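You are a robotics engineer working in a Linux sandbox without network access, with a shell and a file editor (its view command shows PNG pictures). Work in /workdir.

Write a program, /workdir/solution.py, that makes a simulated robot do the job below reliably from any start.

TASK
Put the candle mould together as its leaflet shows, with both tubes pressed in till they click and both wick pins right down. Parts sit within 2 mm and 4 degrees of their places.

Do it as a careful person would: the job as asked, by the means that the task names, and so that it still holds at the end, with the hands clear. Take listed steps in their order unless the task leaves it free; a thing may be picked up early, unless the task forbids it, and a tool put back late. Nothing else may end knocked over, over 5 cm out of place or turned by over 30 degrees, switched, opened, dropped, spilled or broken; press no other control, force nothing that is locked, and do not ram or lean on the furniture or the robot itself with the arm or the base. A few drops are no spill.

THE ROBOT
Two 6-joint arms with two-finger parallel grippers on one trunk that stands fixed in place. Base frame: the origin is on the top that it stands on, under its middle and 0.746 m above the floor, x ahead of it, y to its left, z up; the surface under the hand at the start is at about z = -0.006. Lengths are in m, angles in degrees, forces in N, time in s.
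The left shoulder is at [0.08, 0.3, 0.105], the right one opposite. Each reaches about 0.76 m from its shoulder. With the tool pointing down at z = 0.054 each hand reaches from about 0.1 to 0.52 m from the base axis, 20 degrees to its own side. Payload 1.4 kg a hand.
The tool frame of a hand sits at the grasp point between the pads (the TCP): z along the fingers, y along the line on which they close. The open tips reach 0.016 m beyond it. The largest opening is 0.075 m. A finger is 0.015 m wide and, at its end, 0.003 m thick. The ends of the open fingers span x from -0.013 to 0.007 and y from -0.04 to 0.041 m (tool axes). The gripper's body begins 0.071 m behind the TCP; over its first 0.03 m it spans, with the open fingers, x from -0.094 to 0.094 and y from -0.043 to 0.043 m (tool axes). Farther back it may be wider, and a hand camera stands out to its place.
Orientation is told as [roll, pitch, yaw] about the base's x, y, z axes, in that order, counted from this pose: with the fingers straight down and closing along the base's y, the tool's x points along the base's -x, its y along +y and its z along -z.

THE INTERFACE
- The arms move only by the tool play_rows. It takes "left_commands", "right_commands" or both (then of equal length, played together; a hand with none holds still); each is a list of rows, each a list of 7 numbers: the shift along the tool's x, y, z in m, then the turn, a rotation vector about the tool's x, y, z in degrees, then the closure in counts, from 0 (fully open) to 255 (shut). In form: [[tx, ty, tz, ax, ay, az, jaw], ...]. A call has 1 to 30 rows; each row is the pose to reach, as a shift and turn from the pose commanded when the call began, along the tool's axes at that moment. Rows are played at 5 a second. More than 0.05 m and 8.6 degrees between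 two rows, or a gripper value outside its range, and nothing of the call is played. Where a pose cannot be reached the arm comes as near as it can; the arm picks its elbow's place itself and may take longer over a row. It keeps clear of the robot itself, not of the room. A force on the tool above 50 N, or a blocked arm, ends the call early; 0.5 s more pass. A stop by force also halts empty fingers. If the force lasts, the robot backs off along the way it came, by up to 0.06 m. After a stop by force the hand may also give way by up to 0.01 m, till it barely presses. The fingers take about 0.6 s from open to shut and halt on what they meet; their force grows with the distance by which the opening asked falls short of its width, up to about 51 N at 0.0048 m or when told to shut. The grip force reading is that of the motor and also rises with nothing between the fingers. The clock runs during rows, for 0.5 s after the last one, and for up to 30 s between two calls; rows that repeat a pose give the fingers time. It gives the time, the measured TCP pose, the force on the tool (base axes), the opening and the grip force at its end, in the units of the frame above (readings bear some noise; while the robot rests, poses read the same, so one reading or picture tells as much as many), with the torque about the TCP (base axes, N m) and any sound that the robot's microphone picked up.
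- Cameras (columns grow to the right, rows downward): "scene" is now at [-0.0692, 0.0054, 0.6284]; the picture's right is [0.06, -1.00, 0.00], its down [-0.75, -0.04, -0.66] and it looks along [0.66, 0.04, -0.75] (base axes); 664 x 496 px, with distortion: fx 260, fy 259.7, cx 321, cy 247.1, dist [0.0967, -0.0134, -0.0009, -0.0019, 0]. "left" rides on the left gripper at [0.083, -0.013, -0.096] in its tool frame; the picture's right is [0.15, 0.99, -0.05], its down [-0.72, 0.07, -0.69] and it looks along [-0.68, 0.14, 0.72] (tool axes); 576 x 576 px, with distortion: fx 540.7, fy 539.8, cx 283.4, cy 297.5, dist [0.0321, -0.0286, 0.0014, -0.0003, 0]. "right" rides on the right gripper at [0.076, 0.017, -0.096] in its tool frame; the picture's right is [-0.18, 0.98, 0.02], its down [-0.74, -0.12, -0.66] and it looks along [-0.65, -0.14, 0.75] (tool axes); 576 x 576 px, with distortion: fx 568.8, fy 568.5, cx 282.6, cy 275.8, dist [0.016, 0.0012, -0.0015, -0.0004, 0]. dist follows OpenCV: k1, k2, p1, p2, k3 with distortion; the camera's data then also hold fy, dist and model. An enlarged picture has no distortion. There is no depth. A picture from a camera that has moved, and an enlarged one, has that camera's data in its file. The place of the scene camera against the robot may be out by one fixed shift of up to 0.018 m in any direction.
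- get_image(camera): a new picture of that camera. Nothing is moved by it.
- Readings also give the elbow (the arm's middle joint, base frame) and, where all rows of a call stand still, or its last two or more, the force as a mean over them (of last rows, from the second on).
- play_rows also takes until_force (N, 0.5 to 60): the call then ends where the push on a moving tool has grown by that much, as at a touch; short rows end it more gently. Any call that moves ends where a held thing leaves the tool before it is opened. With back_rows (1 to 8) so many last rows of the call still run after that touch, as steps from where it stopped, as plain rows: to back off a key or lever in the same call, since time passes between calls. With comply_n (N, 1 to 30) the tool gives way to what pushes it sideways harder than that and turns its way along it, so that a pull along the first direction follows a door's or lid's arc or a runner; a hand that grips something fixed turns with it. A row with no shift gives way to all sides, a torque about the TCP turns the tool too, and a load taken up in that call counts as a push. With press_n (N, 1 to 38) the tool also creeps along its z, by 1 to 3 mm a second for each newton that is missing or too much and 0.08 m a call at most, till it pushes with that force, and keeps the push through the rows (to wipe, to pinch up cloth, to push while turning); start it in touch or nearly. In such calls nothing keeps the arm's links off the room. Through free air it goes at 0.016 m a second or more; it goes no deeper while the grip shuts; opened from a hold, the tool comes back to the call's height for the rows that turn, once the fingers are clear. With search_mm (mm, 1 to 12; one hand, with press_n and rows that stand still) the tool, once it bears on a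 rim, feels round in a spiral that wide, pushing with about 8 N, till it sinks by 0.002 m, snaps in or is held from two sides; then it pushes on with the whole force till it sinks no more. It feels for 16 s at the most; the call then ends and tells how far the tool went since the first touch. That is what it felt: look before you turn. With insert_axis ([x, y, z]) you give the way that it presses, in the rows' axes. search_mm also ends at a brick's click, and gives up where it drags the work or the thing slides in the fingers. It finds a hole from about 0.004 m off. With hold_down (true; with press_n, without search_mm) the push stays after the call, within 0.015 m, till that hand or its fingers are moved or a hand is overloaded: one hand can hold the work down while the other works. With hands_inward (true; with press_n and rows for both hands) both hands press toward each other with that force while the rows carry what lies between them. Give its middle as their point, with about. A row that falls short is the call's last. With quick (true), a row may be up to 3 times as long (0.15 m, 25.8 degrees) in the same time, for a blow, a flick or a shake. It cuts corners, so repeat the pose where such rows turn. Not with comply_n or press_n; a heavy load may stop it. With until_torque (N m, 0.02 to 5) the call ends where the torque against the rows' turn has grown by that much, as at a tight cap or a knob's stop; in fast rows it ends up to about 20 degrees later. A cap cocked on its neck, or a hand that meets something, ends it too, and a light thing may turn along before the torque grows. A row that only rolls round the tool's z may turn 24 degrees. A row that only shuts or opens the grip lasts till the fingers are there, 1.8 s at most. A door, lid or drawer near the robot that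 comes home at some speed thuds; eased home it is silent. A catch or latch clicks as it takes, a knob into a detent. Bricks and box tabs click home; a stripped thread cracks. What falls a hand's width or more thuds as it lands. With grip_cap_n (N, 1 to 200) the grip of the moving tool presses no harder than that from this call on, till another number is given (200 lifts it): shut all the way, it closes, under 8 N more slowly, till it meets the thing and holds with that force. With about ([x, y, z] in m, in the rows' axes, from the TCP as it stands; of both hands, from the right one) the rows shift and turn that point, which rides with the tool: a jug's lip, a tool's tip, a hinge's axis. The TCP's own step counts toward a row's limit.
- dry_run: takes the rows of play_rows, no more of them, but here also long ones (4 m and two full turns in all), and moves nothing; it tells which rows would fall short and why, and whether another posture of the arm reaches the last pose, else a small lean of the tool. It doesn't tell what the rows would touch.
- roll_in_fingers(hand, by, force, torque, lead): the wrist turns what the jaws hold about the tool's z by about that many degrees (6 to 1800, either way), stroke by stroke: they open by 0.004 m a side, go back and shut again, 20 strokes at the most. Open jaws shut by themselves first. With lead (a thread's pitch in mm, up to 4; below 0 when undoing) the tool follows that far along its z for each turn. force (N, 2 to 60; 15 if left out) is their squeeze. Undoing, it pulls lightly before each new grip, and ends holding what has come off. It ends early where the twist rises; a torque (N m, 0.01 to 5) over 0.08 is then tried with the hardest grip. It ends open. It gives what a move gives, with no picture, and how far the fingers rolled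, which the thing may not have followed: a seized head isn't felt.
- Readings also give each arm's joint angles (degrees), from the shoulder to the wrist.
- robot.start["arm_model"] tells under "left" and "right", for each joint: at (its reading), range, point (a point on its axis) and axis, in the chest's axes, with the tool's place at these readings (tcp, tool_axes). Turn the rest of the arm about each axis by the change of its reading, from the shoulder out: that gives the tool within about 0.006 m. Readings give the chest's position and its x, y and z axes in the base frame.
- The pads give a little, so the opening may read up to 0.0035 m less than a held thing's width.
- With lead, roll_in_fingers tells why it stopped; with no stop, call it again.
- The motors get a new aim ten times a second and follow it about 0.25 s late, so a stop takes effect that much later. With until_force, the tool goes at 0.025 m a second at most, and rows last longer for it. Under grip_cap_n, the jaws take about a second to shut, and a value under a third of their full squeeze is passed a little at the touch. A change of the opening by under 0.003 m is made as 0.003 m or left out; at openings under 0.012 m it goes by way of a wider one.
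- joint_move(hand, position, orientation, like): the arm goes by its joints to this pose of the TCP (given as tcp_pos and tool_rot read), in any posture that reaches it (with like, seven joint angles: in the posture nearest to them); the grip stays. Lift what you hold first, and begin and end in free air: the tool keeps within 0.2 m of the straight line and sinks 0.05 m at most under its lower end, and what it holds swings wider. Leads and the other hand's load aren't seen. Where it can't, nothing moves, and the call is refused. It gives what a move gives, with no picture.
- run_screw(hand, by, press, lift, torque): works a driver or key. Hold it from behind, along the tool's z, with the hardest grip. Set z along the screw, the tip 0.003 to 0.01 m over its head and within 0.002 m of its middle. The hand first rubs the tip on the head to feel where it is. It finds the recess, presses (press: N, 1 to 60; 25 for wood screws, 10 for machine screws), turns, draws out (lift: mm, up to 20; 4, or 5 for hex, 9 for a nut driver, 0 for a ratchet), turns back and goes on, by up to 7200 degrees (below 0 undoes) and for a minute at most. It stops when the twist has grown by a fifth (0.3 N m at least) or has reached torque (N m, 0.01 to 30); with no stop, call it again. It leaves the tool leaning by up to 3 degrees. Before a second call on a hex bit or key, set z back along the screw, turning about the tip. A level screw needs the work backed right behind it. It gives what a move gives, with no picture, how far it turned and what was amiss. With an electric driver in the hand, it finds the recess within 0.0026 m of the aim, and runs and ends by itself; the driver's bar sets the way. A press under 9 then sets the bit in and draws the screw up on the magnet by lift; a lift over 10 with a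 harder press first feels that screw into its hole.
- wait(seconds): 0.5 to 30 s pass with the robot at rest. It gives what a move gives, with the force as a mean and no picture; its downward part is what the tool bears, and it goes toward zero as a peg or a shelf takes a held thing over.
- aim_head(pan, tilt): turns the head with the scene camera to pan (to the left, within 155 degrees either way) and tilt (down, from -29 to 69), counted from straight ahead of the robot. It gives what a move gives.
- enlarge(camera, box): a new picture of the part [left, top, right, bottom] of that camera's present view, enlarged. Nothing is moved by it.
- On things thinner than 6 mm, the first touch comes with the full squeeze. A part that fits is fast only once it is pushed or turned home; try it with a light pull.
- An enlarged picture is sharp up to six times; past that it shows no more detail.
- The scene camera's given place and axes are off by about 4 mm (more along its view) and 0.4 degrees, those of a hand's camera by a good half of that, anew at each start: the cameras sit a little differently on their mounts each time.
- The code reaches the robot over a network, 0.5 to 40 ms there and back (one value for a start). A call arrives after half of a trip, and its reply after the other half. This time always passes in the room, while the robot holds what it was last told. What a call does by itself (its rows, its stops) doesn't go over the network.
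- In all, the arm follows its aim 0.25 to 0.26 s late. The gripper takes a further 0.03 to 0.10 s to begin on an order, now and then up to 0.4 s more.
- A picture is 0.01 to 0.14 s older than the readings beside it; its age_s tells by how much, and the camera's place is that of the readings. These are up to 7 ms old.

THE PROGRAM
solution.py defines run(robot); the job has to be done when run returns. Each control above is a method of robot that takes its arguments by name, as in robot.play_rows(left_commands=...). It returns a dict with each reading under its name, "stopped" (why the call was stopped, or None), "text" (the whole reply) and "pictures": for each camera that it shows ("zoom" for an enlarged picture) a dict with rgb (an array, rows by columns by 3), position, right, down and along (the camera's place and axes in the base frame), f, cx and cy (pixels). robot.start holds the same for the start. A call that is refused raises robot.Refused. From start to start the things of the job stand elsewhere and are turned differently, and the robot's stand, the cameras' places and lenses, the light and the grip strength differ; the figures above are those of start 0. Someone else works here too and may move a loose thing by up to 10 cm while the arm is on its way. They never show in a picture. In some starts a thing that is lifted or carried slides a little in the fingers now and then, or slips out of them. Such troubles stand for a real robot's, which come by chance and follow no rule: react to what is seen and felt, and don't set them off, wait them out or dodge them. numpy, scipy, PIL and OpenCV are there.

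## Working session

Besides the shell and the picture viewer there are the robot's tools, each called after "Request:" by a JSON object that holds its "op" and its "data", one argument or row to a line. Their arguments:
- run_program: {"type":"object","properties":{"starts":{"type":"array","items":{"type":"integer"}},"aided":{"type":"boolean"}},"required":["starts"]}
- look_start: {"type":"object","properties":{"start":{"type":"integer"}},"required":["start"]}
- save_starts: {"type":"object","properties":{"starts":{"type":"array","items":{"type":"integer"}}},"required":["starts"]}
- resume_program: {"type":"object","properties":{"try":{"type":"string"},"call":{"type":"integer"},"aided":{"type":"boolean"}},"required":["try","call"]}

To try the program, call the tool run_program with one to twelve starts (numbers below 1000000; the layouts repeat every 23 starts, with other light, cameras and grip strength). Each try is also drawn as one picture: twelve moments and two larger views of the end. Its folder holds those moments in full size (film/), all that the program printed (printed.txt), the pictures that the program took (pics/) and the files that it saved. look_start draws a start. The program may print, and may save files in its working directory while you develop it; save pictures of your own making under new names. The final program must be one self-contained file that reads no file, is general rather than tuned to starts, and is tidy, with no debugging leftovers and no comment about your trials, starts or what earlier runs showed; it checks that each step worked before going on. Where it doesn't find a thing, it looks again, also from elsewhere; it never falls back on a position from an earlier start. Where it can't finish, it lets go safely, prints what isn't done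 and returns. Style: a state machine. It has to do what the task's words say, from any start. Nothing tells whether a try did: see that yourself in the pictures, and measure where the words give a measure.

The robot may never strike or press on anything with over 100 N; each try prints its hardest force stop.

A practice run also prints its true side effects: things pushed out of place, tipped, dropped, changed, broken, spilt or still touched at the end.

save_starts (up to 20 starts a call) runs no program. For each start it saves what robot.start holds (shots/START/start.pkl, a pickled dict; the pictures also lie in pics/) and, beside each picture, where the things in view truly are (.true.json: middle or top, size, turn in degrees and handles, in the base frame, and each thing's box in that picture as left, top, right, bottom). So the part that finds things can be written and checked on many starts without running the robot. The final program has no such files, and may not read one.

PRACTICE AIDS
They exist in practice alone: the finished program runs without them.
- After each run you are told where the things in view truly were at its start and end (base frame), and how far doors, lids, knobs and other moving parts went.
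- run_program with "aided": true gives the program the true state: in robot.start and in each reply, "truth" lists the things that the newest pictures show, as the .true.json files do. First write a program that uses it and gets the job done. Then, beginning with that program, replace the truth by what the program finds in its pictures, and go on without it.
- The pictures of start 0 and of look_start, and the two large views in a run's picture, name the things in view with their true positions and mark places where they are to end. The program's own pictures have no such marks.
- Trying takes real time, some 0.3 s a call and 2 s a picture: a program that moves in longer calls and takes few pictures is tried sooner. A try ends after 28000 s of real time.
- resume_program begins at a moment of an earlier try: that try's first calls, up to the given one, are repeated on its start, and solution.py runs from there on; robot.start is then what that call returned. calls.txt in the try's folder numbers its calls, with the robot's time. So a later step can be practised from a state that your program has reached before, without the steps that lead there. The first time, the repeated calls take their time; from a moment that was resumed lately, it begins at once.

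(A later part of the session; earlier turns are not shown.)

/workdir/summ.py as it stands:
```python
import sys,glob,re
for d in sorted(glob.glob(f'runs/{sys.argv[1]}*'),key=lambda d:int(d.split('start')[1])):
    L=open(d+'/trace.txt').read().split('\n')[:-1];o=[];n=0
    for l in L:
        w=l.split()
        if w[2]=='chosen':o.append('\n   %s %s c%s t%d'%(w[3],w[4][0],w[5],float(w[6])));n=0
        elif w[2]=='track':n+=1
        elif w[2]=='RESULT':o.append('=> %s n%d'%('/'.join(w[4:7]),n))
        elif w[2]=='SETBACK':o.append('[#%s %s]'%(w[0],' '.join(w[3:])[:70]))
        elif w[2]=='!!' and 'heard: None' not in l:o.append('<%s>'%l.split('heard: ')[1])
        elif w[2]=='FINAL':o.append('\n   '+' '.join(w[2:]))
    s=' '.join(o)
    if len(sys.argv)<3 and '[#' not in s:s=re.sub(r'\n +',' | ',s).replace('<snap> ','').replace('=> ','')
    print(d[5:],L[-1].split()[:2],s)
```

```bash
cd /workdir && cat src/a_geom.py src/b_shape.py src/b2_models.py src/e_bench.py
```

```text
import collections
import copy
import functools
import itertools

import cv2
import numpy as np
from scipy.spatial import ConvexHull
from scipy.spatial.transform import Rotation

X, Y, Z = np.eye(3)
FINGERS_DOWN = np.diag([-1.0, 1.0, -1.0])


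# --------------------------------------------------------------------------
# Poses: 4 x 4 matrices, in millimetres; angles in degrees
# --------------------------------------------------------------------------

def unit(v):
    v = np.asarray(v, float)
    return v / (np.linalg.norm(v, axis=-1, keepdims=True) + 1e-12)


def length(v):
    return float(np.linalg.norm(v))


def turn(vector):
    """The rotation matrix of a rotation vector."""
    return cv2.Rodrigues(np.radians(np.asarray(vector, float)))[0]


def turn_of(R):
    """The rotation vector of a rotation matrix."""
    return Rotation.from_matrix(R[:3, :3]).as_rotvec(degrees=True)


def pose(R=np.eye(3), p=(0, 0, 0)):
    T = np.eye(4)
    T[:3, :3], T[:3, 3] = R, p
    return T


def inverse(T):
    return pose(T[:3, :3].T, -T[:3, :3].T @ T[:3, 3])


def apply(T, points):
    return np.asarray(points, float) @ T[:3, :3].T + T[:3, 3]


def shifted(T, shift):
    return pose(T[:3, :3], T[:3, 3] + shift)


def turned(T, vector, about=None):
    """T turned by a rotation vector about a point (its own origin if none is given)."""
    about = T[:3, 3] if about is None else about
    R = turn(vector)
    return pose(R, about - R @ about) @ T


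def blend(A, B, share):
    """The pose that lies this share of the way from A to B."""
    return shifted(turned(A, share * turn_of(B @ inverse(A))), share * (B[:3, 3] - A[:3, 3]))


def apart(A, B):
    """The distance and the angle between two poses."""
    return length(A[:3, 3] - B[:3, 3]), length(turn_of(A @ inverse(B)))


def swing(a, b):
    """The least rotation vector that takes direction a to direction b."""
    axis = np.cross(a, b)
    return unit(axis) * np.degrees(np.arctan2(length(axis), np.dot(a, b)))


def bearing(v):
    return float(np.degrees(np.arctan2(v[1], v[0])))


def heading(angle):
    return turn(Z * angle)[:, 0]


def flat(v):
    return np.asarray(v, float) * (1, 1, 0)



def slant(T):
    """How far a pose's z axis is from upright."""
    return length(swing(T[:3, 2], Z)) if T[2, 2] > -0.9999 else 180.0

# --------------------------------------------------------------------------
# Models of the parts: edges to look for, solids that hide and obstruct
# --------------------------------------------------------------------------

def box_solid(low, high, rounding=0.0):
    middle = (np.array(low) + high) / 2
    half = (np.array(high) - low) / 2 - rounding

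    def distance(p):
        d = np.abs(p - middle) - half
        return np.linalg.norm(np.maximum(d, 0), axis=-1) + np.minimum(d.max(-1), 0) - rounding
    return distance


def rod_solid(x, radius, z0, z1, rounding=0.0):
    def distance(p):
        a = np.hypot(p[..., 0] - x, p[..., 1]) - radius + rounding
        b = np.abs(p[..., 2] - (z0 + z1) / 2) - (z1 - z0) / 2 + rounding
        outside = np.hypot(np.maximum(a, 0), np.maximum(b, 0))
        return outside + np.minimum(np.maximum(a, b), 0) - rounding
    return distance


def hull_solid(corners):
    faces = np.unique(ConvexHull(np.reshape(corners, (-1, 3))).equations.round(6), axis=0)
    return lambda p: (p @ faces[:, :3].T + faces[:, 3]).max(-1)


class Shape:
    """Each edge sample is a row: point, tangent, and the signed radius of a rounded edge,
    whose outline lies that far from the point, square to the line of sight.
    The spot is a point that shows the part's colour: ranges of hue, saturation and value."""

    SPACING = 3.0

    def __init__(self, low, high, spot=None, colour=None):
        self.low, self.high = np.array(low, float), np.array(high, float)
        self.spot, self.colour = spot, colour
        self.edges = np.zeros((0, 7))
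        self.solids, self.hollows = [], []

    def add(self, points, tangents, rounding):
        for radius in {rounding, -rounding}:
            rows = np.column_stack([points, tangents, np.full(len(points), radius)])
            self.edges = np.vstack([self.edges, rows])

    def line(self, a, b, rounding=0.0, spacing=SPACING):
        a, b = np.array(a, float), np.array(b, float)
        n = max(1, round(length(b - a) / spacing))
        shares = (np.arange(n)[:, None] + 0.5) / n
        self.add(a + shares * (b - a), np.tile(unit(b - a), (n, 1)), rounding)

    def path(self, *corners):
        for a, b in zip(corners, corners[1:]):
            self.line(a, b, spacing=2.0)

    def circle(self, x, z, radius, rounding=0.0, n=36):
        out = np.array([heading(a) for a in np.arange(n) * 360 / n])
        self.add(out * radius + (x, 0, z), np.cross(Z, out), rounding)

    def box(self, low, high, rounding=0.0):
        self.solids.append(box_solid(low, high, rounding))
        corners = itertools.product(*zip(np.add(low, rounding), np.subtract(high, rounding)))
        for a, b in itertools.combinations(corners, 2):
            if np.count_nonzero(np.subtract(a, b)) == 1:
                self.line(a, b, rounding)

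    def rod(self, x, radius, z0, z1, rounding=0.0, spacing=SPACING):
        self.solids.append(rod_solid(x, radius, z0, z1, rounding))
        self.line((x, 0, z0 + rounding), (x, 0, z1 - rounding), radius, spacing)

    def balls(self):
        """Centres and radii of balls that fill out its edges."""
        centres, radii = self.edges[::3, :3], np.abs(self.edges[::3, 6])
        return centres, np.clip(-self.distance(centres), 0, radii)

    def distance(self, p):
        d = np.min([solid(p) for solid in self.solids], axis=0)
        for hollow in self.hollows:
            d = np.maximum(d, -hollow(p))
        return d


# Nominal measures of the kit. All parts share one size factor, which is measured.
PITCH = 34.0                      # from the middle of foot, pan and bridge to each hole
FOOT_TOP, SOCKET_TOP = 14.0, 26.0
TUBE_TOP, COLLAR_TOP = 81.0, 74.0
PAN_TOP, NOTCH = 21.7, 14.5
BRIDGE_TOP, BRIDGE_UNDERSIDE = 17.9, 6.0
PIN_TOP, KNOB = 120.0, 99.9


def foot_shape():
    s = Shape((-75, -40, 0), (75, 40, SOCKET_TOP), (0, 25, 14), ((175, 245), (0.12, 1), (0, 1)))
    s.box((-74.9, -39.8, 0), (74.9, 39.8, FOOT_TOP + 0.1), 4.0)
    for x in (-PITCH, PITCH):
        s.rod(x, 22.6, FOOT_TOP, 25.0)
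        s.hollows += [rod_solid(x, 18.2, FOOT_TOP, 40), rod_solid(x, 19.2, 24, 40)]
        for z, radius in ((FOOT_TOP + 0.1, 22.6), (25, 22.6), (24, 18.2), (FOOT_TOP + 0.1, 18.2)):
            s.circle(x, z, radius)
    return s


def tube_shape():
    s = Shape((-21, -21, 0), (21, 21, TUBE_TOP), (0, 0, 80), ((-90, 270), (0, 0.35), (0, 1)))
    s.rod(0, 18, 0, 77, spacing=2)
    s.rod(0, 20.85, 71, COLLAR_TOP)
    s.solids.append(rod_solid(0, 16.9, 0, TUBE_TOP))
    s.hollows.append(rod_solid(0, 15.7, TUBE_TOP - 3, 99))
    for z, radius in ((0, 18), (71, 20.85), (COLLAR_TOP, 20.85), (COLLAR_TOP, 18),
                      (TUBE_TOP, 16.9), (TUBE_TOP, 15.7)):
        s.circle(0, z, radius)
    return s


def pan_shape():
    s = Shape((-64, -28, 0), (64, 28, PAN_TOP), (0, 0, 4), ((-5, 40), (0.4, 1), (0.2, 1)))
    s.solids.append(box_solid(s.low, s.high))
    s.hollows += [box_solid((-61, -25, 4), (61, 25, 40)),
                  box_solid((-70, -8.5, NOTCH), (70, 8.5, 40)),
                  box_solid((-70, -10.4, 19.9), (70, 10.4, 40))]
    for a in (-1, 1):
        s.hollows.append(rod_solid(a * PITCH, 18.4, -9, 9))
        for x, y, z in ((64, 28, 0), (61, 25, 4)):
            s.circle(a * PITCH, z, 18.4)
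            for level in (z, PAN_TOP):
                s.line((-x, a * y, level), (x, a * y, level))
            end = ((0, z), (y, z), (y, PAN_TOP), (10.4, PAN_TOP), (8.5, 19.9), (8.5, NOTCH),
                   (0, NOTCH))
            for b in (-1, 1):
                s.path(*[(a * x, b * across, up) for across, up in end])
    return s


def bridge_shape():
    s = Shape((-76, -8, 0), (76, 8, BRIDGE_TOP), (0, 0, 16), ((10, 55), (0.2, 0.7), (0.45, 1)))
    s.solids.append(box_solid(s.low, s.high))
    s.hollows += [box_solid((-64.5, -20, -9), (64.5, 20, BRIDGE_UNDERSIDE)),
                  box_solid((-66.3, -20, -9), (66.3, 20, 3))]
    side = ((0, BRIDGE_TOP), (76, BRIDGE_TOP), (76, 0), (66.3, 0), (64.5, 3),
            (64.5, BRIDGE_UNDERSIDE), (0, BRIDGE_UNDERSIDE))
    for a in (-1, 1):
        for z in (BRIDGE_UNDERSIDE, BRIDGE_TOP):
            s.circle(a * PITCH, z, 2.45, n=20)
        for z in (0, BRIDGE_TOP):
            s.line((a * 76, -8, z), (a * 76, 8, z), spacing=1.5)
        for b in (-1, 1):
            s.path(*[(a * x, b * 8, z) for x, z in side])
    return s


def pin_shape():
    s = Shape((-7.3, -7.3, 0), (7.3, 7.3, PIN_TOP), (0, 0, 112), ((-25, 22), (0.52, 1), (0, 1)))
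    s.rod(0, 1.8, 4.5, KNOB, spacing=1.5)
    for z in range(4):
        s.rod(0, 0.4 * z + 0.4, z, z + 1)
    s.rod(0, 7.3, KNOB, PIN_TOP, 2.3, spacing=1)
    for z in (KNOB + 2.3, PIN_TOP - 2.3):
        s.circle(0, z, 5.0, 2.3)
    return s


def block_shape():
    s = Shape((-50, -28, 0), (50, 28, 40), (0, 0, 40), ((5, 45), (0.35, 1), (0, 1)))
    s.box((-49.8, -27.8, 0), (49.8, 27.8, 6.2), 1.0)
    s.box((-45, -20, 6.2), (45, 20, 39.8))
    return s


def block_of(low, high):
    s = Shape(low, high)
    s.box(low, high)
    return s


def leaflet_shape(width):
    """A leaflet's stand, from the middle of its front edge."""
    s = Shape((0, -width / 2, 0), (180, width / 2, 290))
    gable = ((0, 0), (95, 290), (180, 0))
    s.solids.append(hull_solid([(x, y, z) for x, z in gable for y in (-width / 2, width / 2)]))
    for y in (-width / 2, width / 2):
        s.path(*[(x, y, z) for x, z in gable])
    return s


def fingers_shape(opening):
    """The outline of the fingers as the hand's own camera sees it, in the tool's axes."""
    s = Shape((-92, -43, -80), (4, 43, -71))
    s.solids.append(box_solid(s.low, s.high))
    back = ((2.7, 14.8), (4.85, 2.5), (7.6, -12.5), (13.95, -27.5), (20.2, -42.5), (23.8, -52.5))
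    for y in (-opening / 2, opening / 2):
        s.line((-6.8, y, 14.8), (-42, y, -32.5), spacing=1.5)
        s.line((-6.8, y, 14.8), (5.7, y, 14.8), spacing=1)
        s.line((5.7, y, 14.8), (5.7, y + np.sign(y) * 2.7, 14.8), spacing=0.5)
        s.path(*[(5.7, y + np.sign(y) * thickness, z) for thickness, z in back])
    return s


def hand_shape(opening, camera):
    """Fingers, gripper body and camera, in the tool's axes."""
    s = Shape((-96, -66, -195), (110, 66, 16))
    sections = ((15.5, -7.5, 3), (-12, -33, 8), (-36, -56, 18), (-54, -94, 25), (-71, -94, 25))
    for side in (-1, 1):
        rings = np.array([[(x, side * (opening / 2 + y), z) for x in (6.5, far) for y in (0, thick)]
                          for z, far, thick in sections])
        s.solids += [hull_solid(rings[:2]), hull_solid(rings[1:])]
        for corner in range(4):
            s.path(*rings[:, corner])
    s.box((-94, -43, -95), (6, 43, -68))
    s.rod(-44, 30, -195, -95)
    s.box(camera - 19, camera + 19, 14)
    return s


SHAPES = {"foot": foot_shape(), "tube": tube_shape(), "pan": pan_shape(),
          "bridge": bridge_shape(), "block": block_shape(), "pin": pin_shape()}



# --------------------------------------------------------------------------
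# The bench: what stands where
# --------------------------------------------------------------------------

KIT = {"foot": 1, "tube": 2, "block": 1, "pan": 1, "bridge": 1, "pin": 2}
TABLE = ((80, -230), (560, 430))          # the stretch that the hands can work on
ON_TABLE = ((5, 5, 0.05), (0.02, 0.02, 4))
STANDING_PIN = ((5, 5, 1), (3, 3, 0.02))
SEEN = 0.52                               # the support of a part that is really there


def rests(kind, size):
    """The ways in which a part may stand at the origin."""
    if kind == "pin":
        leans = itertools.product((-4, -2, 0, 2, 4), (-2, 2), (0,))
        poses = [pose(turn(lean), Z * 5.5) for lean in leans]
    else:
        poses = [pose(turn(Z * yaw)) for yaw in range(0, 180, 180 if kind == "tube" else 3)]
    return [Body(kind, T, SHAPES[kind], size) for T in poses]


def leaflets_in(view):
    """The leaflets that stand on the table: large, white, printed, with a long lower edge."""
    hsv = cv2.cvtColor(view.rgb, cv2.COLOR_RGB2HSV)
    white = ((hsv[..., 1] < 64) & (hsv[..., 2] > 165)).astype(np.uint8)
    joined = cv2.morphologyEx(white, cv2.MORPH_CLOSE, np.ones((5, 5)))
    joined = cv2.morphologyEx(joined, cv2.MORPH_OPEN, np.ones((3, 3)))
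    for contour in cv2.findContours(joined, cv2.RETR_EXTERNAL, cv2.CHAIN_APPROX_SIMPLE)[0]:
        hull = cv2.approxPolyDP(cv2.convexHull(contour), 2.5, True)[:, 0]
        if len(hull) < 3 or cv2.contourArea(hull) < 4000:
            continue
        if white[cv2.fillConvexPoly(np.zeros_like(white), hull, 1) > 0].mean() > 0.93:
            continue
        ends = max(zip(hull, np.roll(hull, -1, axis=0)), key=lambda side: side[0][0] - side[1][0])
        right, left = (view.on_level(end, 0) for end in ends)
        T = pose(turn(Z * (bearing(left - right) - 90)), (left + right) / 2)
        if 200 < length(left - right) < 600 and 350 < T[0, 3] < 900 and abs(T[1, 3]) < 600:
            yield Body("leaflet", T, leaflet_shape(length(left - right) + 10))


class Bench:
    """The room's frame is that of the scene camera, with the table at z = 0."""

    def __init__(self, link, arms):
        self.link, self.arms = link, arms
        self.head = None
        self.parts, self.leaflets = [], []

    def of(self, kind):
        return [part for part in self.parts if part.kind == kind]

    @property
    def foot(self):
        return self.of("foot")[0]

    def loose(self):
        return [part for part in self.parts if part not in self.foot.whole()]

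    def things(self):
        """All that may hide something."""
        return self.parts + [body for arm in self.arms for body in arm.bodies()]

    def view(self, points=None, margin=0.0):
        return self.link.view("scene", self.head, np.eye(4), points, margin)

    def overview(self):
        (x0, y0), (x1, y1) = TABLE
        corners = np.array([(x0 + 20, y0, 0), (x0 + 50, y1 + 20, 0), (x1, y0, 130), (x1, y1, 90)])
        return Search(self.view(corners), *TABLE)

    def rescale(self, factor, cameras=()):
        """Stretches all that the scene camera has seen, which its pictures can't tell apart."""
        under = flat(self.head.T[:3, 3])
        for body in [self.head, *self.parts, *self.leaflets, *cameras]:
            body.T = shifted(body.T, (factor - 1) * (body.T[:3, 3] - under))
            body.size *= factor

    # Finding things

    def first_look(self):
        """Aims the head, and finds the leaflets, the foot and the kit's size."""
        self.link.call("aim_head", pan=15, tilt=56)
        picture = self.link.call("get_image", camera="scene")["pictures"]["scene"]
        self.head = Body("head", shifted(camera_pose(picture), Z * 5))
        self.leaflets = list(leaflets_in(View(picture, self.head, np.eye(4))))
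        feet = [foot for size in (0.92, 0.96, 1.0, 1.04, 1.08) for foot in rests("foot", size)]
        for foot in self.overview().best(feet, 3):
            view = self.view(foot.corners(), 15)
            if Fit([(view, foot)], {foot: ((9, 9, 15), ON_TABLE[1])}).acquire(6, 2, 0.03) > SEEN:
                eye = self.head.T[:3, 3]
                stretch = eye[2] / (eye[2] - foot.T[2, 3])
                foot.T = pose(foot.T[:3, :3], eye + stretch * (foot.T[:3, 3] - eye))
                foot.size *= stretch
                self.parts = [foot]
                return
        raise Setback("the mould's foot isn't in sight")

    def confirm(self, part, look=None):
        """Looks closely for a part near its supposed place; if it is there, corrects the place."""
        bodies, before = part.whole(), part.T
        view = (look or self.view)(np.vstack([body.corners() for body in bodies]), 15)
        replaced = self.foot.whole() if part.kind == "foot" else bodies
        others = bodies + [body for body in self.things() if body not in replaced]
        leeway = STANDING_PIN if part.kind == "pin" and slant(part.T) < 30 else ON_TABLE
        fit = Fit([(view, body) for body in bodies], {part: leeway}, others)
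        support = fit.acquire(6, 3)
        trace("confirm", part.kind, support, part.T[:3, 3], views=[view], bodies=bodies, others=fit.others)
        if support > SEEN:
            return True
        part.move(before)
        return False

    def vacant(self, part):
        """Whether nothing known takes up the part's place; only pins may stand in their block."""
        return all(part.gap(other) > -1 and length(part.middle() - other.middle()) > 8
                   for other in self.parts + self.leaflets
                   if {part.kind, other.kind} != {"pin", "block"})

    def find(self, kind, search, look=None):
        """Adds a part of this kind, if the search shows one that isn't known yet."""
        for part in search.best(rests(kind, self.foot.size), 6):
            if self.vacant(part) and self.confirm(part, look) and self.vacant(part):
                self.parts.append(part)
                return True
        return False

    def find_mould(self):
        foot = self.foot
        if not self.confirm(foot):
            turns = [foot.at(rest.T) for rest in rests("foot", foot.size)]
            found = next(filter(self.confirm, self.overview().best(turns, 4)), None)
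            if not found:
                raise Setback("the mould isn't in sight")
            foot.move(found.T)

    def survey(self):
        """Checks that all is where it was, and searches for what isn't."""
        self.find_mould()
        for part in self.loose():
            if not self.confirm(part):
                self.parts.remove(part)
        missing = [kind for kind, count in KIT.items() for _ in range(count - len(self.of(kind)))]
        if missing:
            search = self.overview()
            for kind in missing:
                self.find(kind, search)

    # Calibration

    def calibrate(self, sightings):
        """Learns each arm's offsets and shift, and the true size of things, from sightings:
        (arm, joint readings, view from its hand)."""
        views = [view for _, _, view in sightings]
        close_ups = [(self.view(part.corners(), 15), part) for part in self.parts]
        leeways = {part: STANDING_PIN if part.kind == "pin" else ON_TABLE for part in self.parts}
        leeways.update({view.carrier: (6, 3) for view in views})
        leeways[self.head] = ((0.01, 0.01, 5), (0.4, 0.4, 0.001))
        fit = Fit(close_ups + list(itertools.product(views, self.parts)), leeways, self.parts)
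        support = fit.refine()
        trace("bundle", support, fit.drift()[-6:], views=views, bodies=self.parts, others=self.parts)
        cameras = [Body("camera", view.camera()) for view in views]
        weights = 1 / np.array([1, 1, 1, 0.25, 0.25, 0.25])
        priors = 1 / np.array(2 * [1, 1, 1, 3, 3, 3, 10, 10, 6] + [0.02])
        for _ in range(3):
            known = np.concatenate([[*arm.offsets, *(arm.shift - Z * 5)] for arm in self.arms])
            A, b = [np.diag(priors)], [-priors * np.append(known, 0)]
            for (arm, q, _), camera in zip(sightings, cameras):
                seen, model = camera.T @ inverse(arm.mount), arm.tool(q)
                J, i = np.zeros((6, 19)), 9 * self.arms.index(arm)
                J[:, i:i + 9] = np.hstack([arm.forward(q + arm.offsets)[1], np.eye(6, 3)])
                J[:3, 18] = flat(self.head.T[:3, 3]) - camera.T[:3, 3]
                A.append(weights[:, None] * J)
                b.append(weights * [*(seen - model)[:3, 3], *turn_of(seen @ inverse(model))])
            step = np.linalg.lstsq(np.vstack(A), np.concatenate(b), rcond=None)[0]
            for arm, change in zip(self.arms, step[:18].reshape(2, 9)):
                arm.offsets, arm.shift = arm.offsets + change[:6], arm.shift + change[6:]
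            self.rescale(1 + step[18], cameras)
        trace("calibrated", self.foot.size, [(arm.offsets, arm.shift) for arm in self.arms], "rms", np.sqrt(np.mean(np.square(b[1:]), 0)) / weights)

    # Measuring at the mould

    def track(self, part, viewers, reach, twist):
        """Measures the mould and a part at it, which may be off by reach mm and twist degrees,
        in pictures from the head and from these arms. Tells whether the part is seen."""
        mould = [body for body in self.foot.whole() if body is not part]
        others = self.things()
        points = np.vstack([body.corners() for body in mould + [part]])
        views, leeways = [self.view(points, 8)], {self.foot: ON_TABLE}
        fit = Fit([(views[0], body) for body in mould], leeways, others)
        support = fit.acquire(8, 3) if reach else fit.refine()
        if support < SEEN - 0.1:
            fit.place(fit.priors)
            raise Setback("the mould isn't where it was")
        supports = [support]
        for arm in viewers:
            view = arm.view(points, 8)
            fit = Fit([(view, body) for body in mould], {view.carrier: (2, 0.6)}, others)
            support = fit.acquire(8, 1, 0.015, 1 + bool(reach))
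            supports.append(support)
            if support > SEEN - 0.1 and sum(fit.count.values()) > 80:
                views.append(view)
                leeways[view.carrier] = (2, 0.6)
        fit = Fit([(view, part) for view in views], {part: (4, twist)}, others)
        support = fit.acquire(reach, twist) if reach else fit.refine()
        leeways.update({body: (0.4, 0.3) for body in mould if body.kind in ("pan", "bridge")})
        Fit(list(itertools.product(views, mould + [part])), {**leeways, part: (2, twist / 2)},
            others).refine((1.5,))
        trace("track", part.kind, support, np.array(list(fit.support.values())), list(fit.count.values()), "mould", np.array(supports), views=views, bodies=mould + [part], others=others)
        return support > SEEN - 0.1
```

```bash
cd /workdir && cat src/c_vision.py src/dev_trace.py src/dev_draw.py
```

```text
# --------------------------------------------------------------------------
# Vision: fitting the models' edges to pictures
# --------------------------------------------------------------------------

class Body:
    """Something with a pose: a part, a hand, or the head (which has no shape)."""

    def __init__(self, kind, T, shape=None, size=1.0):
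        self.kind, self.T, self.shape, self.size = kind, T, shape, size
        self.riders = []

    def at(self, T):
        """A copy in another pose."""
        twin = copy.copy(self)
        twin.riders = [copy.copy(rider) for rider in self.riders]
        twin.move(T)
        return twin

    def whole(self):
        return [self] + self.riders

    def move(self, T):
        """Takes this pose, and the parts that are built onto it go along."""
        for rider in self.riders:
            rider.T = T @ np.linalg.inv(self.T) @ rider.T
        self.T = T

    def point(self, p):
        return apply(self.T, np.multiply(p, self.size))

    def middle(self):
        return self.point((self.shape.low + self.shape.high) / 2)

    def corners(self):
        return self.point(list(itertools.product(*zip(self.shape.low, self.shape.high))))

    def distance(self, points):
        return self.shape.distance(apply(inverse(self.T), points) / self.size) * self.size

    def balls(self):
        centres, radii = self.shape.balls
        return self.point(centres), radii * self.size

    def height(self):
        """How far its lowest point is over the table."""
        centres, radii = self.balls()
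        return float((centres[:, 2] - radii).min())

    def gap(self, other):
        """About how far it is from another body."""
        a, b = self.corners(), other.corners()
        rough = length(np.maximum(np.maximum(a.min(0) - b.max(0), b.min(0) - a.max(0)), 0))
        if rough > 40:
            return rough
        return float(min((body.distance(centres) - radii).min() for body, (centres, radii)
                         in ((self, other.balls()), (other, self.balls()))))

    def hides(self, points, eye):
        """For each point, whether this body lies between it and the eye."""
        start = apply(inverse(self.T), points) / self.size
        ray = apply(inverse(self.T), eye) / self.size - start
        way = unit(ray) + 1e-9
        ends = np.array([self.shape.low - start, self.shape.high - start]) / way
        near = np.maximum(ends.min(0).max(1), 0)
        far = np.minimum(ends.max(0).min(1), np.linalg.norm(ray, axis=1) - 25)
        hidden = far > near
        if hidden.any():
            steps = near[hidden, None] + (far - near)[hidden, None] * np.linspace(0, 1, 40) ** 1.5
            samples = start[hidden, None] + steps[..., None] * way[hidden, None]
            hidden[hidden] = self.shape.distance(samples).min(1) < -0.15
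        return hidden


def camera_pose(picture):
    axes = np.column_stack([picture["right"], picture["down"], picture["along"]])
    return pose(Rotation.from_matrix(axes).as_matrix(), np.multiply(picture["position"], 1000))


class View:
    """A picture without distortion, from a camera that is mounted on a carrier."""

    def __init__(self, picture, carrier, mount):
        self.carrier, self.mount = carrier, mount
        self.focal = np.array([picture["f"], picture.get("fy", picture["f"])])
        self.centre = np.array([picture["cx"], picture["cy"]])
        self.rgb = np.ascontiguousarray(picture["rgb"])
        if "dist" in picture:
            K = np.vstack([np.column_stack([np.diag(self.focal), self.centre]), Z])
            maps = cv2.initUndistortRectifyMap(K, np.array(picture["dist"], float), None, K,
                                               self.rgb.shape[1::-1], cv2.CV_32FC1)
            self.rgb = cv2.remap(self.rgb, *maps, cv2.INTER_CUBIC, borderMode=cv2.BORDER_REPLICATE)
        self.extent = np.array(self.rgb.shape[1::-1])
        self.tone = np.log(cv2.GaussianBlur(self.rgb.astype(np.float32), (0, 0), 0.8) + 60)
        self.slopes = [cv2.Scharr(self.tone, -1, 1 - i, i) / 32 for i in (0, 1)]

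    def camera(self):
        return self.carrier.T @ self.mount

    def project(self, points):
        p = apply(inverse(self.camera()), points)
        return p[..., :2] / np.maximum(p[..., 2:], 1.0) * self.focal + self.centre

    def ray(self, pixel):
        return self.camera()[:3, :3] @ unit([*((pixel - self.centre) / self.focal), 1])

    def on_level(self, pixel, z):
        eye, ray = self.camera()[:3, 3], self.ray(pixel)
        return eye + ray * (z - eye[2]) / ray[2]

    def inside(self, pixels, border=4):
        return ((pixels > border) & (pixels < self.extent - 1 - border)).all(-1)

    def shows(self, colour, points):
        """For each point, whether the picture has this colour there."""
        rgb = sample(np.exp(self.tone) - 60, self.project(points)) / 255
        hsv = cv2.cvtColor(rgb.reshape(1, -1, 3).clip(0, 1), cv2.COLOR_RGB2HSV).reshape(rgb.shape)
        hsv[..., 0] = (hsv[..., 0] + 90) % 360 - 90
        low, high = np.transpose(colour)
        return ((hsv >= low) & (hsv <= high)).all(-1)

    def edge_field(self, shrink):
        """Edge strength times the cosine and the sine of twice the edge's direction."""
        gx, gy = self.slopes
        tensor = np.dstack([(gx * gx - gy * gy).sum(2), 2 * (gx * gy).sum(2)])
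        tensor = cv2.GaussianBlur(tensor, (0, 0), 0.8)
        energy = np.linalg.norm(tensor, axis=2, keepdims=True)
        field = cv2.GaussianBlur(tensor / (energy + 0.03 ** 2), (0, 0), 0.7 * shrink)
        return field[::shrink, ::shrink]


def correlate(field, pixels, normals, n):
    """How well an outline (as complex numbers) meets an edge field at each shift up to n."""
    cells = np.rint(np.column_stack([pixels.real, pixels.imag])).astype(int)
    low, span = cells.min(0), np.ptp(cells, axis=0) + 1
    doubled = normals ** 2 / len(cells)
    stamp = np.zeros((*span[::-1], 2), np.float32)
    np.add.at(stamp, tuple((cells - low).T[::-1]), np.column_stack([doubled.real, doubled.imag]))
    window = cv2.warpAffine(field, np.column_stack([np.eye(2), n - low]), (span + 2 * n).tolist())
    return cv2.matchTemplate(window, stamp, cv2.TM_CCORR)


def peaks(scores, count):
    """The highest local maxima of a map, as (score, row, column)."""
    scores = scores.astype(np.float32)
    rows, columns = np.nonzero(scores >= cv2.dilate(scores, np.ones((7, 7))))
    order = np.argsort(-scores[rows, columns])[:count]
    return [(float(scores[r, c]), r, c) for r, c in zip(rows[order], columns[order])]


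def sample(image, pixels):
    grid = pixels.reshape(len(pixels), -1, 2).astype(np.float32)
    values = cv2.remap(image, grid, None, cv2.INTER_LINEAR)
    return values.reshape(*pixels.shape[:-1], -1)


class Outline:
    """The edge samples of one body that one view should show, and the edges found near them."""

    def __init__(self, view, body, others=(), border=4):
        self.view, self.body = view, body
        eye = view.camera()[:3, 3]
        edges = body.shape.edges
        sight = edges[:, :3] - apply(inverse(body.T), eye) / body.size
        across = np.cross(edges[:, 3:6], unit(sight))
        points = edges[:, :3] + unit(across) * edges[:, 6:]
        keep = np.linalg.norm(across, axis=1) > 0.2
        keep &= view.inside(view.project(body.point(points)), border)
        others = [view.carrier if b.kind == view.carrier.kind else b for b in others]
        for other in [body] + [b for b in others if b is not body]:
            if keep.any():
                keep[keep] = ~other.hides(body.point(points[keep]), eye)
        self.points, self.tangents = points[keep], edges[keep, 3:6]
        self.pixels = self.now()
        ahead = view.project(body.point(self.points + 0.1 * self.tangents))
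        self.along = unit(ahead - self.pixels)
        self.normals = self.along[:, ::-1] * (1, -1)
        self.offsets = self.strengths = np.zeros((len(self.points), 1))

    def now(self):
        return self.view.project(self.body.point(self.points))

    def search(self, reach):
        """Notes the clearest edges within reach pixels of each sample, along its normal."""
        if not len(self.points):
            return self
        steps = np.arange(-reach - 1, reach + 2.0)
        grid = (self.pixels[:, None, None] + steps[:, None, None] * self.normals[:, None, None]
                + np.linspace(-2.4, 2.4, 5)[:, None] * self.along[:, None, None])
        gx, gy = (sample(slope, grid).mean(2) for slope in self.view.slopes)
        across, along = (np.linalg.norm(gx * d[:, :1, None] + gy * d[:, 1:, None], axis=2)
                         for d in (self.normals, self.along))
        before, here, after = across[:, :-2], across[:, 1:-1], across[:, 2:]
        clear = np.maximum(here - 1.5 * along[:, 1:-1], 0) * ((here > before) & (here >= after))
        offsets = steps[1:-1] + (after - before) / np.maximum(2 * (2 * here - before - after), 1e-6)
        best = np.argsort(-clear, axis=1)[:, :6]
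        clear = np.take_along_axis(clear, best, 1)
        self.offsets = np.where(clear > 0, np.take_along_axis(offsets, best, 1), 0)
        self.strengths = clear ** 2 / (clear ** 2 + 0.012 ** 2)
        return self

    def drawn_by(self, offsets):
        """A copy whose samples each have one edge, this far along their normals."""
        drawn = copy.copy(self)
        drawn.offsets, drawn.strengths = offsets[:, None], np.ones((len(offsets), 1))
        return drawn

    def misses(self, spread):
        """How far each sample is from its likeliest edge, and the weight of that match."""
        moved = ((self.now() - self.pixels) * self.normals).sum(1)
        miss = self.offsets - moved[:, None]
        weight = self.strengths * np.exp(-0.5 * (miss / spread) ** 2)
        rows, best = np.arange(len(miss)), weight.argmax(1)
        return miss[rows, best], weight[rows, best]

    def pull(self):
        """The samples in the room, and how each one's pixel follows it along its normal."""
        points, camera = self.body.point(self.points), self.view.camera()
        p = apply(inverse(camera), points)
        n = self.normals * self.view.focal / p[:, 2:]
        return points, np.column_stack([n, -(n * p[:, :2]).sum(1) / p[:, 2]]) @ camera[:3, :3].T

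    def support(self):
        """The share of the samples that lie on an edge."""
        return float(self.misses(1.2)[1].sum() / (len(self.points) + 10))


class Fit:
    """Moves bodies and camera carriers, each within its leeway, till the outlines meet the
    pictures' edges. A leeway is the likely error in shift and in turn, in the room's axes."""

    def __init__(self, pairs, leeways, others=()):
        self.pairs, self.others = pairs, others
        self.free = list(leeways)
        self.priors = [body.T for body in self.free]
        spreads = [np.broadcast_to(s, 3) for pair in leeways.values() for s in pair]
        self.stiffness = 1 / np.concatenate(spreads) ** 2

    def drift(self):
        return np.concatenate([[*(body.T[:3, 3] - T[:3, 3]), *turn_of(body.T @ inverse(T))]
                               for body, T in zip(self.free, self.priors)])

    def step(self, outlines, spread):
        H, g = np.diag(self.stiffness), -self.stiffness * self.drift()
        for outline in outlines:
            miss, weight = outline.misses(spread)
            points, pull = outline.pull()
            J = np.zeros((len(points), len(g)))
            for i, body in enumerate(self.free):
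                sign = (outline.body in [body] + body.riders) - (body is outline.view.carrier)
                if not sign:
                    continue
                lever = np.radians(np.cross(points - body.T[:3, 3], pull))
                J[:, 6 * i:6 * i + 6] = sign * np.hstack([pull, lever])
            weight = weight / (1.5 * min(spread, 6)) ** 2
            H, g = H + J.T * weight @ J, g + J.T @ (weight * miss)
        for body, d in zip(self.free, np.linalg.solve(H, g).reshape(-1, 6)):
            body.move(shifted(turned(body.T, d[3:]), d[:3]))

    def outlines(self, border=4):
        return [Outline(view, body, self.others, border) for view, body in self.pairs]

    def refine(self, spreads=(4, 2.8, 2)):
        for stage in (spreads, (1.5, 1.1, 0.9)):
            outlines = [o.search(int(2.5 * stage[0] + 1)) for o in self.outlines()]
            for spread in np.repeat(stage, 3):
                self.step(outlines, spread)
        self.support = {(o.view, o.body): o.support() for o in outlines}
        self.count = {(o.view, o.body): len(o.points) for o in outlines}
        return np.average(list(self.support.values()), weights=np.add(list(self.count.values()), 1))

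    def guesses(self, view, reach, twist, zoom, count):
        """Slides (by up to reach mm), twists and zooms a view's outlines as one over its
        picture, and gives them drawn to each of the best places."""
        bodies = [body for v, body in self.pairs if v is view]
        depth = np.mean([length(body.middle() - view.camera()[:3, 3]) for body in bodies])
        reach = reach * view.focal[0] / max(depth, 120)
        outlines = [Outline(view, body, self.others, -reach / 2) for body in bodies]
        pixels = np.vstack([o.pixels for o in outlines]) @ (1, 1j)
        if len(pixels) < 10:
            return []
        normals = np.vstack([o.normals for o in outlines]) @ (1, 1j)
        shrink = 3 if reach > 45 else 2
        n, field = int(reach / shrink) + 1, view.edge_field(shrink)
        middle, found = pixels.mean(), []
        stride = 2.2 * shrink / np.abs(pixels - middle).max()
        grids = [np.arange(-round(r / stride), round(r / stride) + 1) * stride
                 for r in (zoom, np.radians(twist))]
        squares = np.linspace(-1, 1, 2 * n + 1) ** 2
        for grow, angle in itertools.product(*grids):
            moved = middle + (pixels - middle) * np.exp(grow + 1j * angle)
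            scores = correlate(field, moved / shrink, normals * np.exp(1j * angle), n)
            scores -= 0.02 * (squares[:, None] + squares)
            found += [(score, moved + complex(column - n, row - n) * shrink)
                      for score, row, column in peaks(scores, count)]
        taken = []
        for _, moved in sorted(found, key=lambda f: -f[0]):
            if len(taken) < count and all(np.abs(moved - t).mean() > 3 * shrink for t in taken):
                taken.append(moved)
        cuts = np.cumsum([len(o.points) for o in outlines])
        wanted = [np.split(((moved - pixels) * normals.conj()).real, cuts) for moved in taken]
        return [[o.drawn_by(offsets) for o, offsets in zip(outlines, parts)] for parts in wanted]

    def acquire(self, reach, twist=0.0, zoom=0.0, count=2):
        """Like refine, from the best of several rough matches."""
        views = dict.fromkeys(view for view, _ in self.pairs)
        guesses = [self.guesses(view, reach, twist, zoom, count) for view in views]
        trials = [[]] + sum(guesses, [])
        trials += [a[0] + b[0] for a, b in itertools.combinations(filter(None, guesses), 2)]
        start, results = [body.T for body in self.free], []
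        for outlines in trials:
            self.place(start)
            for _ in range(4):
                self.step(outlines, 1000)
            score = self.refine() - 0.001 * (self.stiffness * self.drift() ** 2).sum()
            results.append((score, [body.T for body in self.free]))
        self.place(max(results, key=lambda result: result[0])[1])
        return self.refine((1.5,))

    def place(self, poses):
        for body, T in zip(self.free, poses):
            body.move(T)



class Search:
    """Slides bodies over a stretch of the table and scores their outlines against a picture."""

    CELL, STOREY, RIM = 2.0, 10.0, 66
    DIRECTIONS = np.array([heading(angle) for angle in range(0, 180, 15)] + [Z])

    def __init__(self, view, low, high):
        self.view, self.field = view, view.edge_field(1)
        self.anchor = np.append(np.add(low, high) / 2, 0)
        rim = self.RIM * self.CELL
        axes = [np.arange(a - rim, b + rim, self.CELL) for a, b in zip(low, high)]
        self.grid = np.stack(np.meshgrid(*axes, 0.0, indexing="ij"), -1)[:, :, 0]
        self.storeys, self.tints = {}, {}

    def storey(self, level):
        """For each direction, how clearly an edge runs that way at each place on a level."""
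        if level not in self.storeys:
            points = self.grid + Z * level * self.STOREY
            pixels = self.view.project(points)
            field = (sample(self.field, pixels) @ (1, -1j)).astype(np.complex64)
            steps = np.dstack([(self.view.project(points + d) - pixels) @ (1, 1j) for d in (X, Y, Z)])
            doubled = (steps @ self.DIRECTIONS.T).astype(np.complex64) ** 2
            maps = np.maximum(-(field[..., None] * doubled).real / (np.abs(doubled) + 1e-9), 0)
            maps = cv2.blur(cv2.dilate(maps, np.ones((2, 2))), (2, 2), anchor=(0, 0))
            self.storeys[level] = np.ascontiguousarray(np.moveaxis(maps, 2, 0))
        return self.storeys[level]

    def tint(self, colour, height):
        if (colour, height) not in self.tints:
            self.tints[colour, height] = self.view.shows(colour, self.grid + Z * height)
        return self.tints[colour, height]

    def window(self, point):
        """The part of a map that a point of a body passes over."""
        first = np.rint(point[:2] / self.CELL).clip(-self.RIM, self.RIM).astype(int) + self.RIM
        return tuple(slice(i, i + n - 2 * self.RIM) for i, n in zip(first, self.grid.shape))

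    def scores(self, body):
        whole = body.at(shifted(body.T, self.anchor)).whole()
        outlines = [Outline(self.view, part, whole, -1e4) for part in whole]
        samples = np.vstack([np.hstack([o.body.point(o.points) - self.anchor,
                                        o.tangents @ o.body.T[:3, :3].T]) for o in outlines])
        points, tangents = np.hsplit(samples[::max(1, len(samples) // 120)], 2)
        eye = self.view.camera()[:3, 3] - self.anchor
        levels = np.rint(points[:, 2:] / self.STOREY)
        points += (eye - points) * (levels * self.STOREY - points[:, 2:]) / (eye - points)[:, 2:]
        ways = np.abs(tangents @ self.DIRECTIONS.T).argmax(1)
        total = sum(self.storey(level)[way][self.window(point)]
                    for level, way, point in zip(levels.ravel(), ways, points))
        spots = body.point(np.multiply(body.shape.spot, [(1, 1, 1), (-1, -1, 1)]))
        tint = np.any([self.tint(body.shape.colour, round(spot[2]))[self.window(spot)]
                       for spot in spots], axis=0)
        return total / len(points) * (0.6 + 0.4 * tint)

    def best(self, bodies, count):
        """The likeliest places for any of these bodies, which are given at the origin."""
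        found = [(score, body.at(shifted(body.T, self.grid[i + self.RIM, j + self.RIM])))
                 for body in bodies for score, i, j in peaks(self.scores(body), count)]
        taken = []
        for _, body in sorted(found, key=lambda f: -f[0]):
            if len(taken) < count and all(length(body.middle() - b.middle()) > 6 for b in taken):
                taken.append(body)
        return taken


import pickle, time
np.set_printoptions(precision=2, suppress=True, linewidth=200, legacy='1.25')
_N=[0,time.time(),None]
def _fmt(a):
    if isinstance(a,(float,np.floating)): return '%.2f'%a
    if isinstance(a,(list,tuple)): return '['+' '.join(_fmt(x) for x in a)+']'
    return str(a)
def trace(*args,views=(),bodies=(),others=()):
    tag=''
    if views:
        _N[0]+=1; tag=' <%03d>'%_N[0]
        pickle.dump((_N[0],[(v.n,_pack(v.carrier),v.mount) for v in views],[_pack(b) for b in bodies],[_pack(b) for b in others if b not in bodies]),open('states.pkl','ab'))
        0 and sheet([draw(v,bodies,others) for v in views],'t%03d.jpg'%_N[0],min(3,len(views)),640,560)
    open('trace.txt','a').write('%4d %4.0f '%(_N[2].n if _N[2] else 0,time.time()-_N[1])+' '.join(_fmt(a) for a in args)+tag+'\n')
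_call=Link.call
def _traced(self,control,**k):
    _N[2]=self; self.n=getattr(self,'n',0)+1
    r=_call(self,control,**k)
    if r.get('truth'): self.truth=r['truth']
    if control in('get_image','enlarge'): self.pics=getattr(self,'pics',0)+1
    if r.get('stopped') or r.get('heard'): trace('  !!',control,r.get('stopped'),'heard:',r.get('heard'))
    open('texts.txt','a').write('#%d %s %s\n%s\n'%(self.n,control,{a:b for a,b in k.items() if 'commands' not in a},r['text']))
    return r
Link.call=_traced

def _pack(b): return (b.kind,b.T,b.size,getattr(b.shape,'key',None))
_view=Link.view
def _numbered(self,*a,**k):
    v=_view(self,*a,**k); v.n=self.pics; return v
Link.view=_numbered
_hand=hand_shape
def hand_shape(o,c):
    s=_hand(o,c); s.key=(o,tuple(c)); return s
def draw(view,bodies,others=(),up=2,crop=True,text=''):
    im=cv2.resize(view.rgb[...,::-1],None,fx=up,fy=up,interpolation=cv2.INTER_CUBIC); P=[]
    for b in bodies:
        o=Outline(view,b,others).search(4)
        if not len(o.points): continue
        m,w=o.misses(1.2); P.append(o.pixels)
        for p,ww in zip(o.pixels,w):
            cv2.circle(im,tuple(np.rint(((p+0.5)*up-0.5)*4).astype(int)),4 if up>1 else 3,(0,255,0) if ww>0.4 else (255,0,255),-1,cv2.LINE_AA,2)
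    if crop and P:
        P=np.vstack(P); lo=np.maximum(P.min(0)-20,0).astype(int)*up; hi=(P.max(0)+20).astype(int)*up
        im=np.ascontiguousarray(im[lo[1]:hi[1],lo[0]:hi[0]])
    cv2.putText(im,text,(3,14),0,0.5,(0,255,255),1)
    return im
def sheet(ims,path,n=3,W=600,H=480):
    o=[]
    for i in ims:
        k=min(W/i.shape[1],H/i.shape[0]); i=cv2.resize(i,(max(1,int(i.shape[1]*k)),max(1,int(i.shape[0]*k))),interpolation=cv2.INTER_AREA if k<1 else cv2.INTER_CUBIC)
        c=np.zeros((H,W,3),np.uint8);c[:i.shape[0],:i.shape[1]]=i;o.append(c)
    while len(o)%n:o.append(np.zeros_like(o[0]))
    cv2.imwrite(path,np.vstack([np.hstack(o[i:i+n]) for i in range(0,len(o),n)]))
```

```bash
cd /workdir && python3 summ.py 014 | cut -c1-600; ls runs/014_start0 runs/014_start0/film
```

```text
014_start0 ['392', '555'] 
   tube l c1.50 t0 <snap> => 0.09/-0.23/0.24 n7 
   tube l c2.23 t0 <snap> => 0.21/0.05/0.14 n7 
   pan l c3.71 t0 => 0.31/0.00/0.35 n11 
   bridge l c4.69 t8 [#220 the left hand doesn't see the bridge] 
   bridge l c4.64 t8 => 0.90/-6.57/1.12 n9 
   pin l c5.57 t26 [#363 the pin doesn't enter its seat] [#366 the left hand doesn't see the pin] [#368 the left hand doesn't see the pin] [#370 the left hand doesn't see the pin] [#372 the left hand doesn't see the pin] [#374 the left hand doesn't see the pin] [#376 the left hand doesn't see the pin] [#378 the left hand doesn't see the pin] [#380 the left hand doesn't see the pin] [#382 the left hand doesn't see the pin] [#384 the left hand doesn't see the pin] [#386 the left hand doesn't see the pin] [#388 the left hand doesn't see the pin] [#390 the left hand doesn't see the pin] [#392 the 
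014_start1 ['530', '803'] 
   tube l c1.51 t0 <snap> => 0.12/0.04/0.12 n7 
   tube l c1.77 t0 [#96 the left hand doesn't see the tube] 
   tube l c1.74 t0 <snap> => 0.11/0.13/0.06 n5 
   pan l c3.96 t0 => 0.75/0.13/0.37 n14 
   bridge l c4.05 t0 => 0.78/0.50/1.35 n14 
   pin r c4.90 t32 [#318 the right hand doesn't get to the pin] 
   pin r c4.90 t32 [#333 the right hand doesn't get to the pin] 
   pin r c4.90 t32 [#349 the right hand doesn't get to the pin] 
   pin r c4.93 t32 [#364 the right hand doesn't get to the pin] 
   pin r c4.93 t32 [#379 the right hand doesn't get to the pin] 
   pin r c4.94 t32 [#394 the right hand doesn't get to the pin] 
   pin r c4.94 t32 [#409 the right hand doesn't get to the pin] 
   pin r c4.95 t32 [#424 the right hand doesn't get to the pin] 
   pin r c4.95 t32 [#439 the right hand doesn't get to the pin] 
   pin r c4.95 t32 [#454 the right hand doesn't get to the pin] 
   pin r c4.96 t32 [#469 the right hand doesn't get to the pin] 
   pin r c4.96 t32 [#484 the right hand doesn't get to the pin] 
   pin r c4.96 t32 [#500 the right hand doesn't get to the pin] 
   pin r c4.96 t32 [#515 the right hand doesn't get to the pin] 
   pin r c4.96 t32 [#530 the right hand doesn't get to the pin]
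014_start2 ['131', '216'] 
   tube l c1.49 t0 <snap> [#80 the tube isn't seen at the mould] [#84 the left hand doesn't see the tube] [#88 the left hand doesn't see the tube] [#92 the left hand doesn't see the tube] [#96 the left hand doesn't see the tube] [#100 the left hand doesn't see the tube] [#104 the left hand doesn't see the tube] [#108 the left hand doesn't see the tube] [#112 the left hand doesn't see the tube] [#115 the left hand doesn't see the tube] [#118 the left hand doesn't see the tube] [#121 the left hand doesn't see the tube] [#125 the left hand doesn't see the tube] [#128 the left hand doesn't see the
014_start3 ['519', '933'] 
   tube l c1.42 t0 <snap> => 0.25/0.64/0.12 n10 
   tube l c1.61 t0 <snap> => 0.17/0.61/0.09 n6 
   pan l c3.11 t0 => 0.63/0.61/0.41 n14 
   bridge l c4.40 t0 [#247 the left arm has no clear way] => 1.38/1.12/1.11 n13 
   pin l c5.08 t26 [#316 the left hand doesn't get to the pin] 
   pin l c5.08 t26 [#330 the left hand doesn't get to the pin] 
   pin l c5.08 t26 [#344 the left hand doesn't get to the pin] 
   pin l c5.07 t26 [#357 the left hand doesn't get to the pin] 
   pin l c5.07 t26 [#373 the left hand doesn't get to the pin] 
   pin l c5.07 t26 [#457 the pin doesn't go home] [#461 the left hand doesn't see the pin] [#463 the left hand doesn't see the pin] [#471 the mould isn't in sight] [#479 the mould isn't in sight] [#487 the mould isn't in sight] [#495 the mould isn't in sight] [#503 the mould isn't in sight] [#511 the mould isn't in sight] [#519 the mould isn't in sight]
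runs/014_start0:
calls.txt
film
film.png
pics
printed.txt
solution.py
states.pkl
texts.txt
trace.txt

runs/014_start0/film:
00_0s.png
01_21s.png
02_40s.png
03_71s.png
04_99s.png
05_124s.png
06_150s.png
07_192s.png
08_245s.png
09_306s.png
10_370s.png
11_449s.png
```

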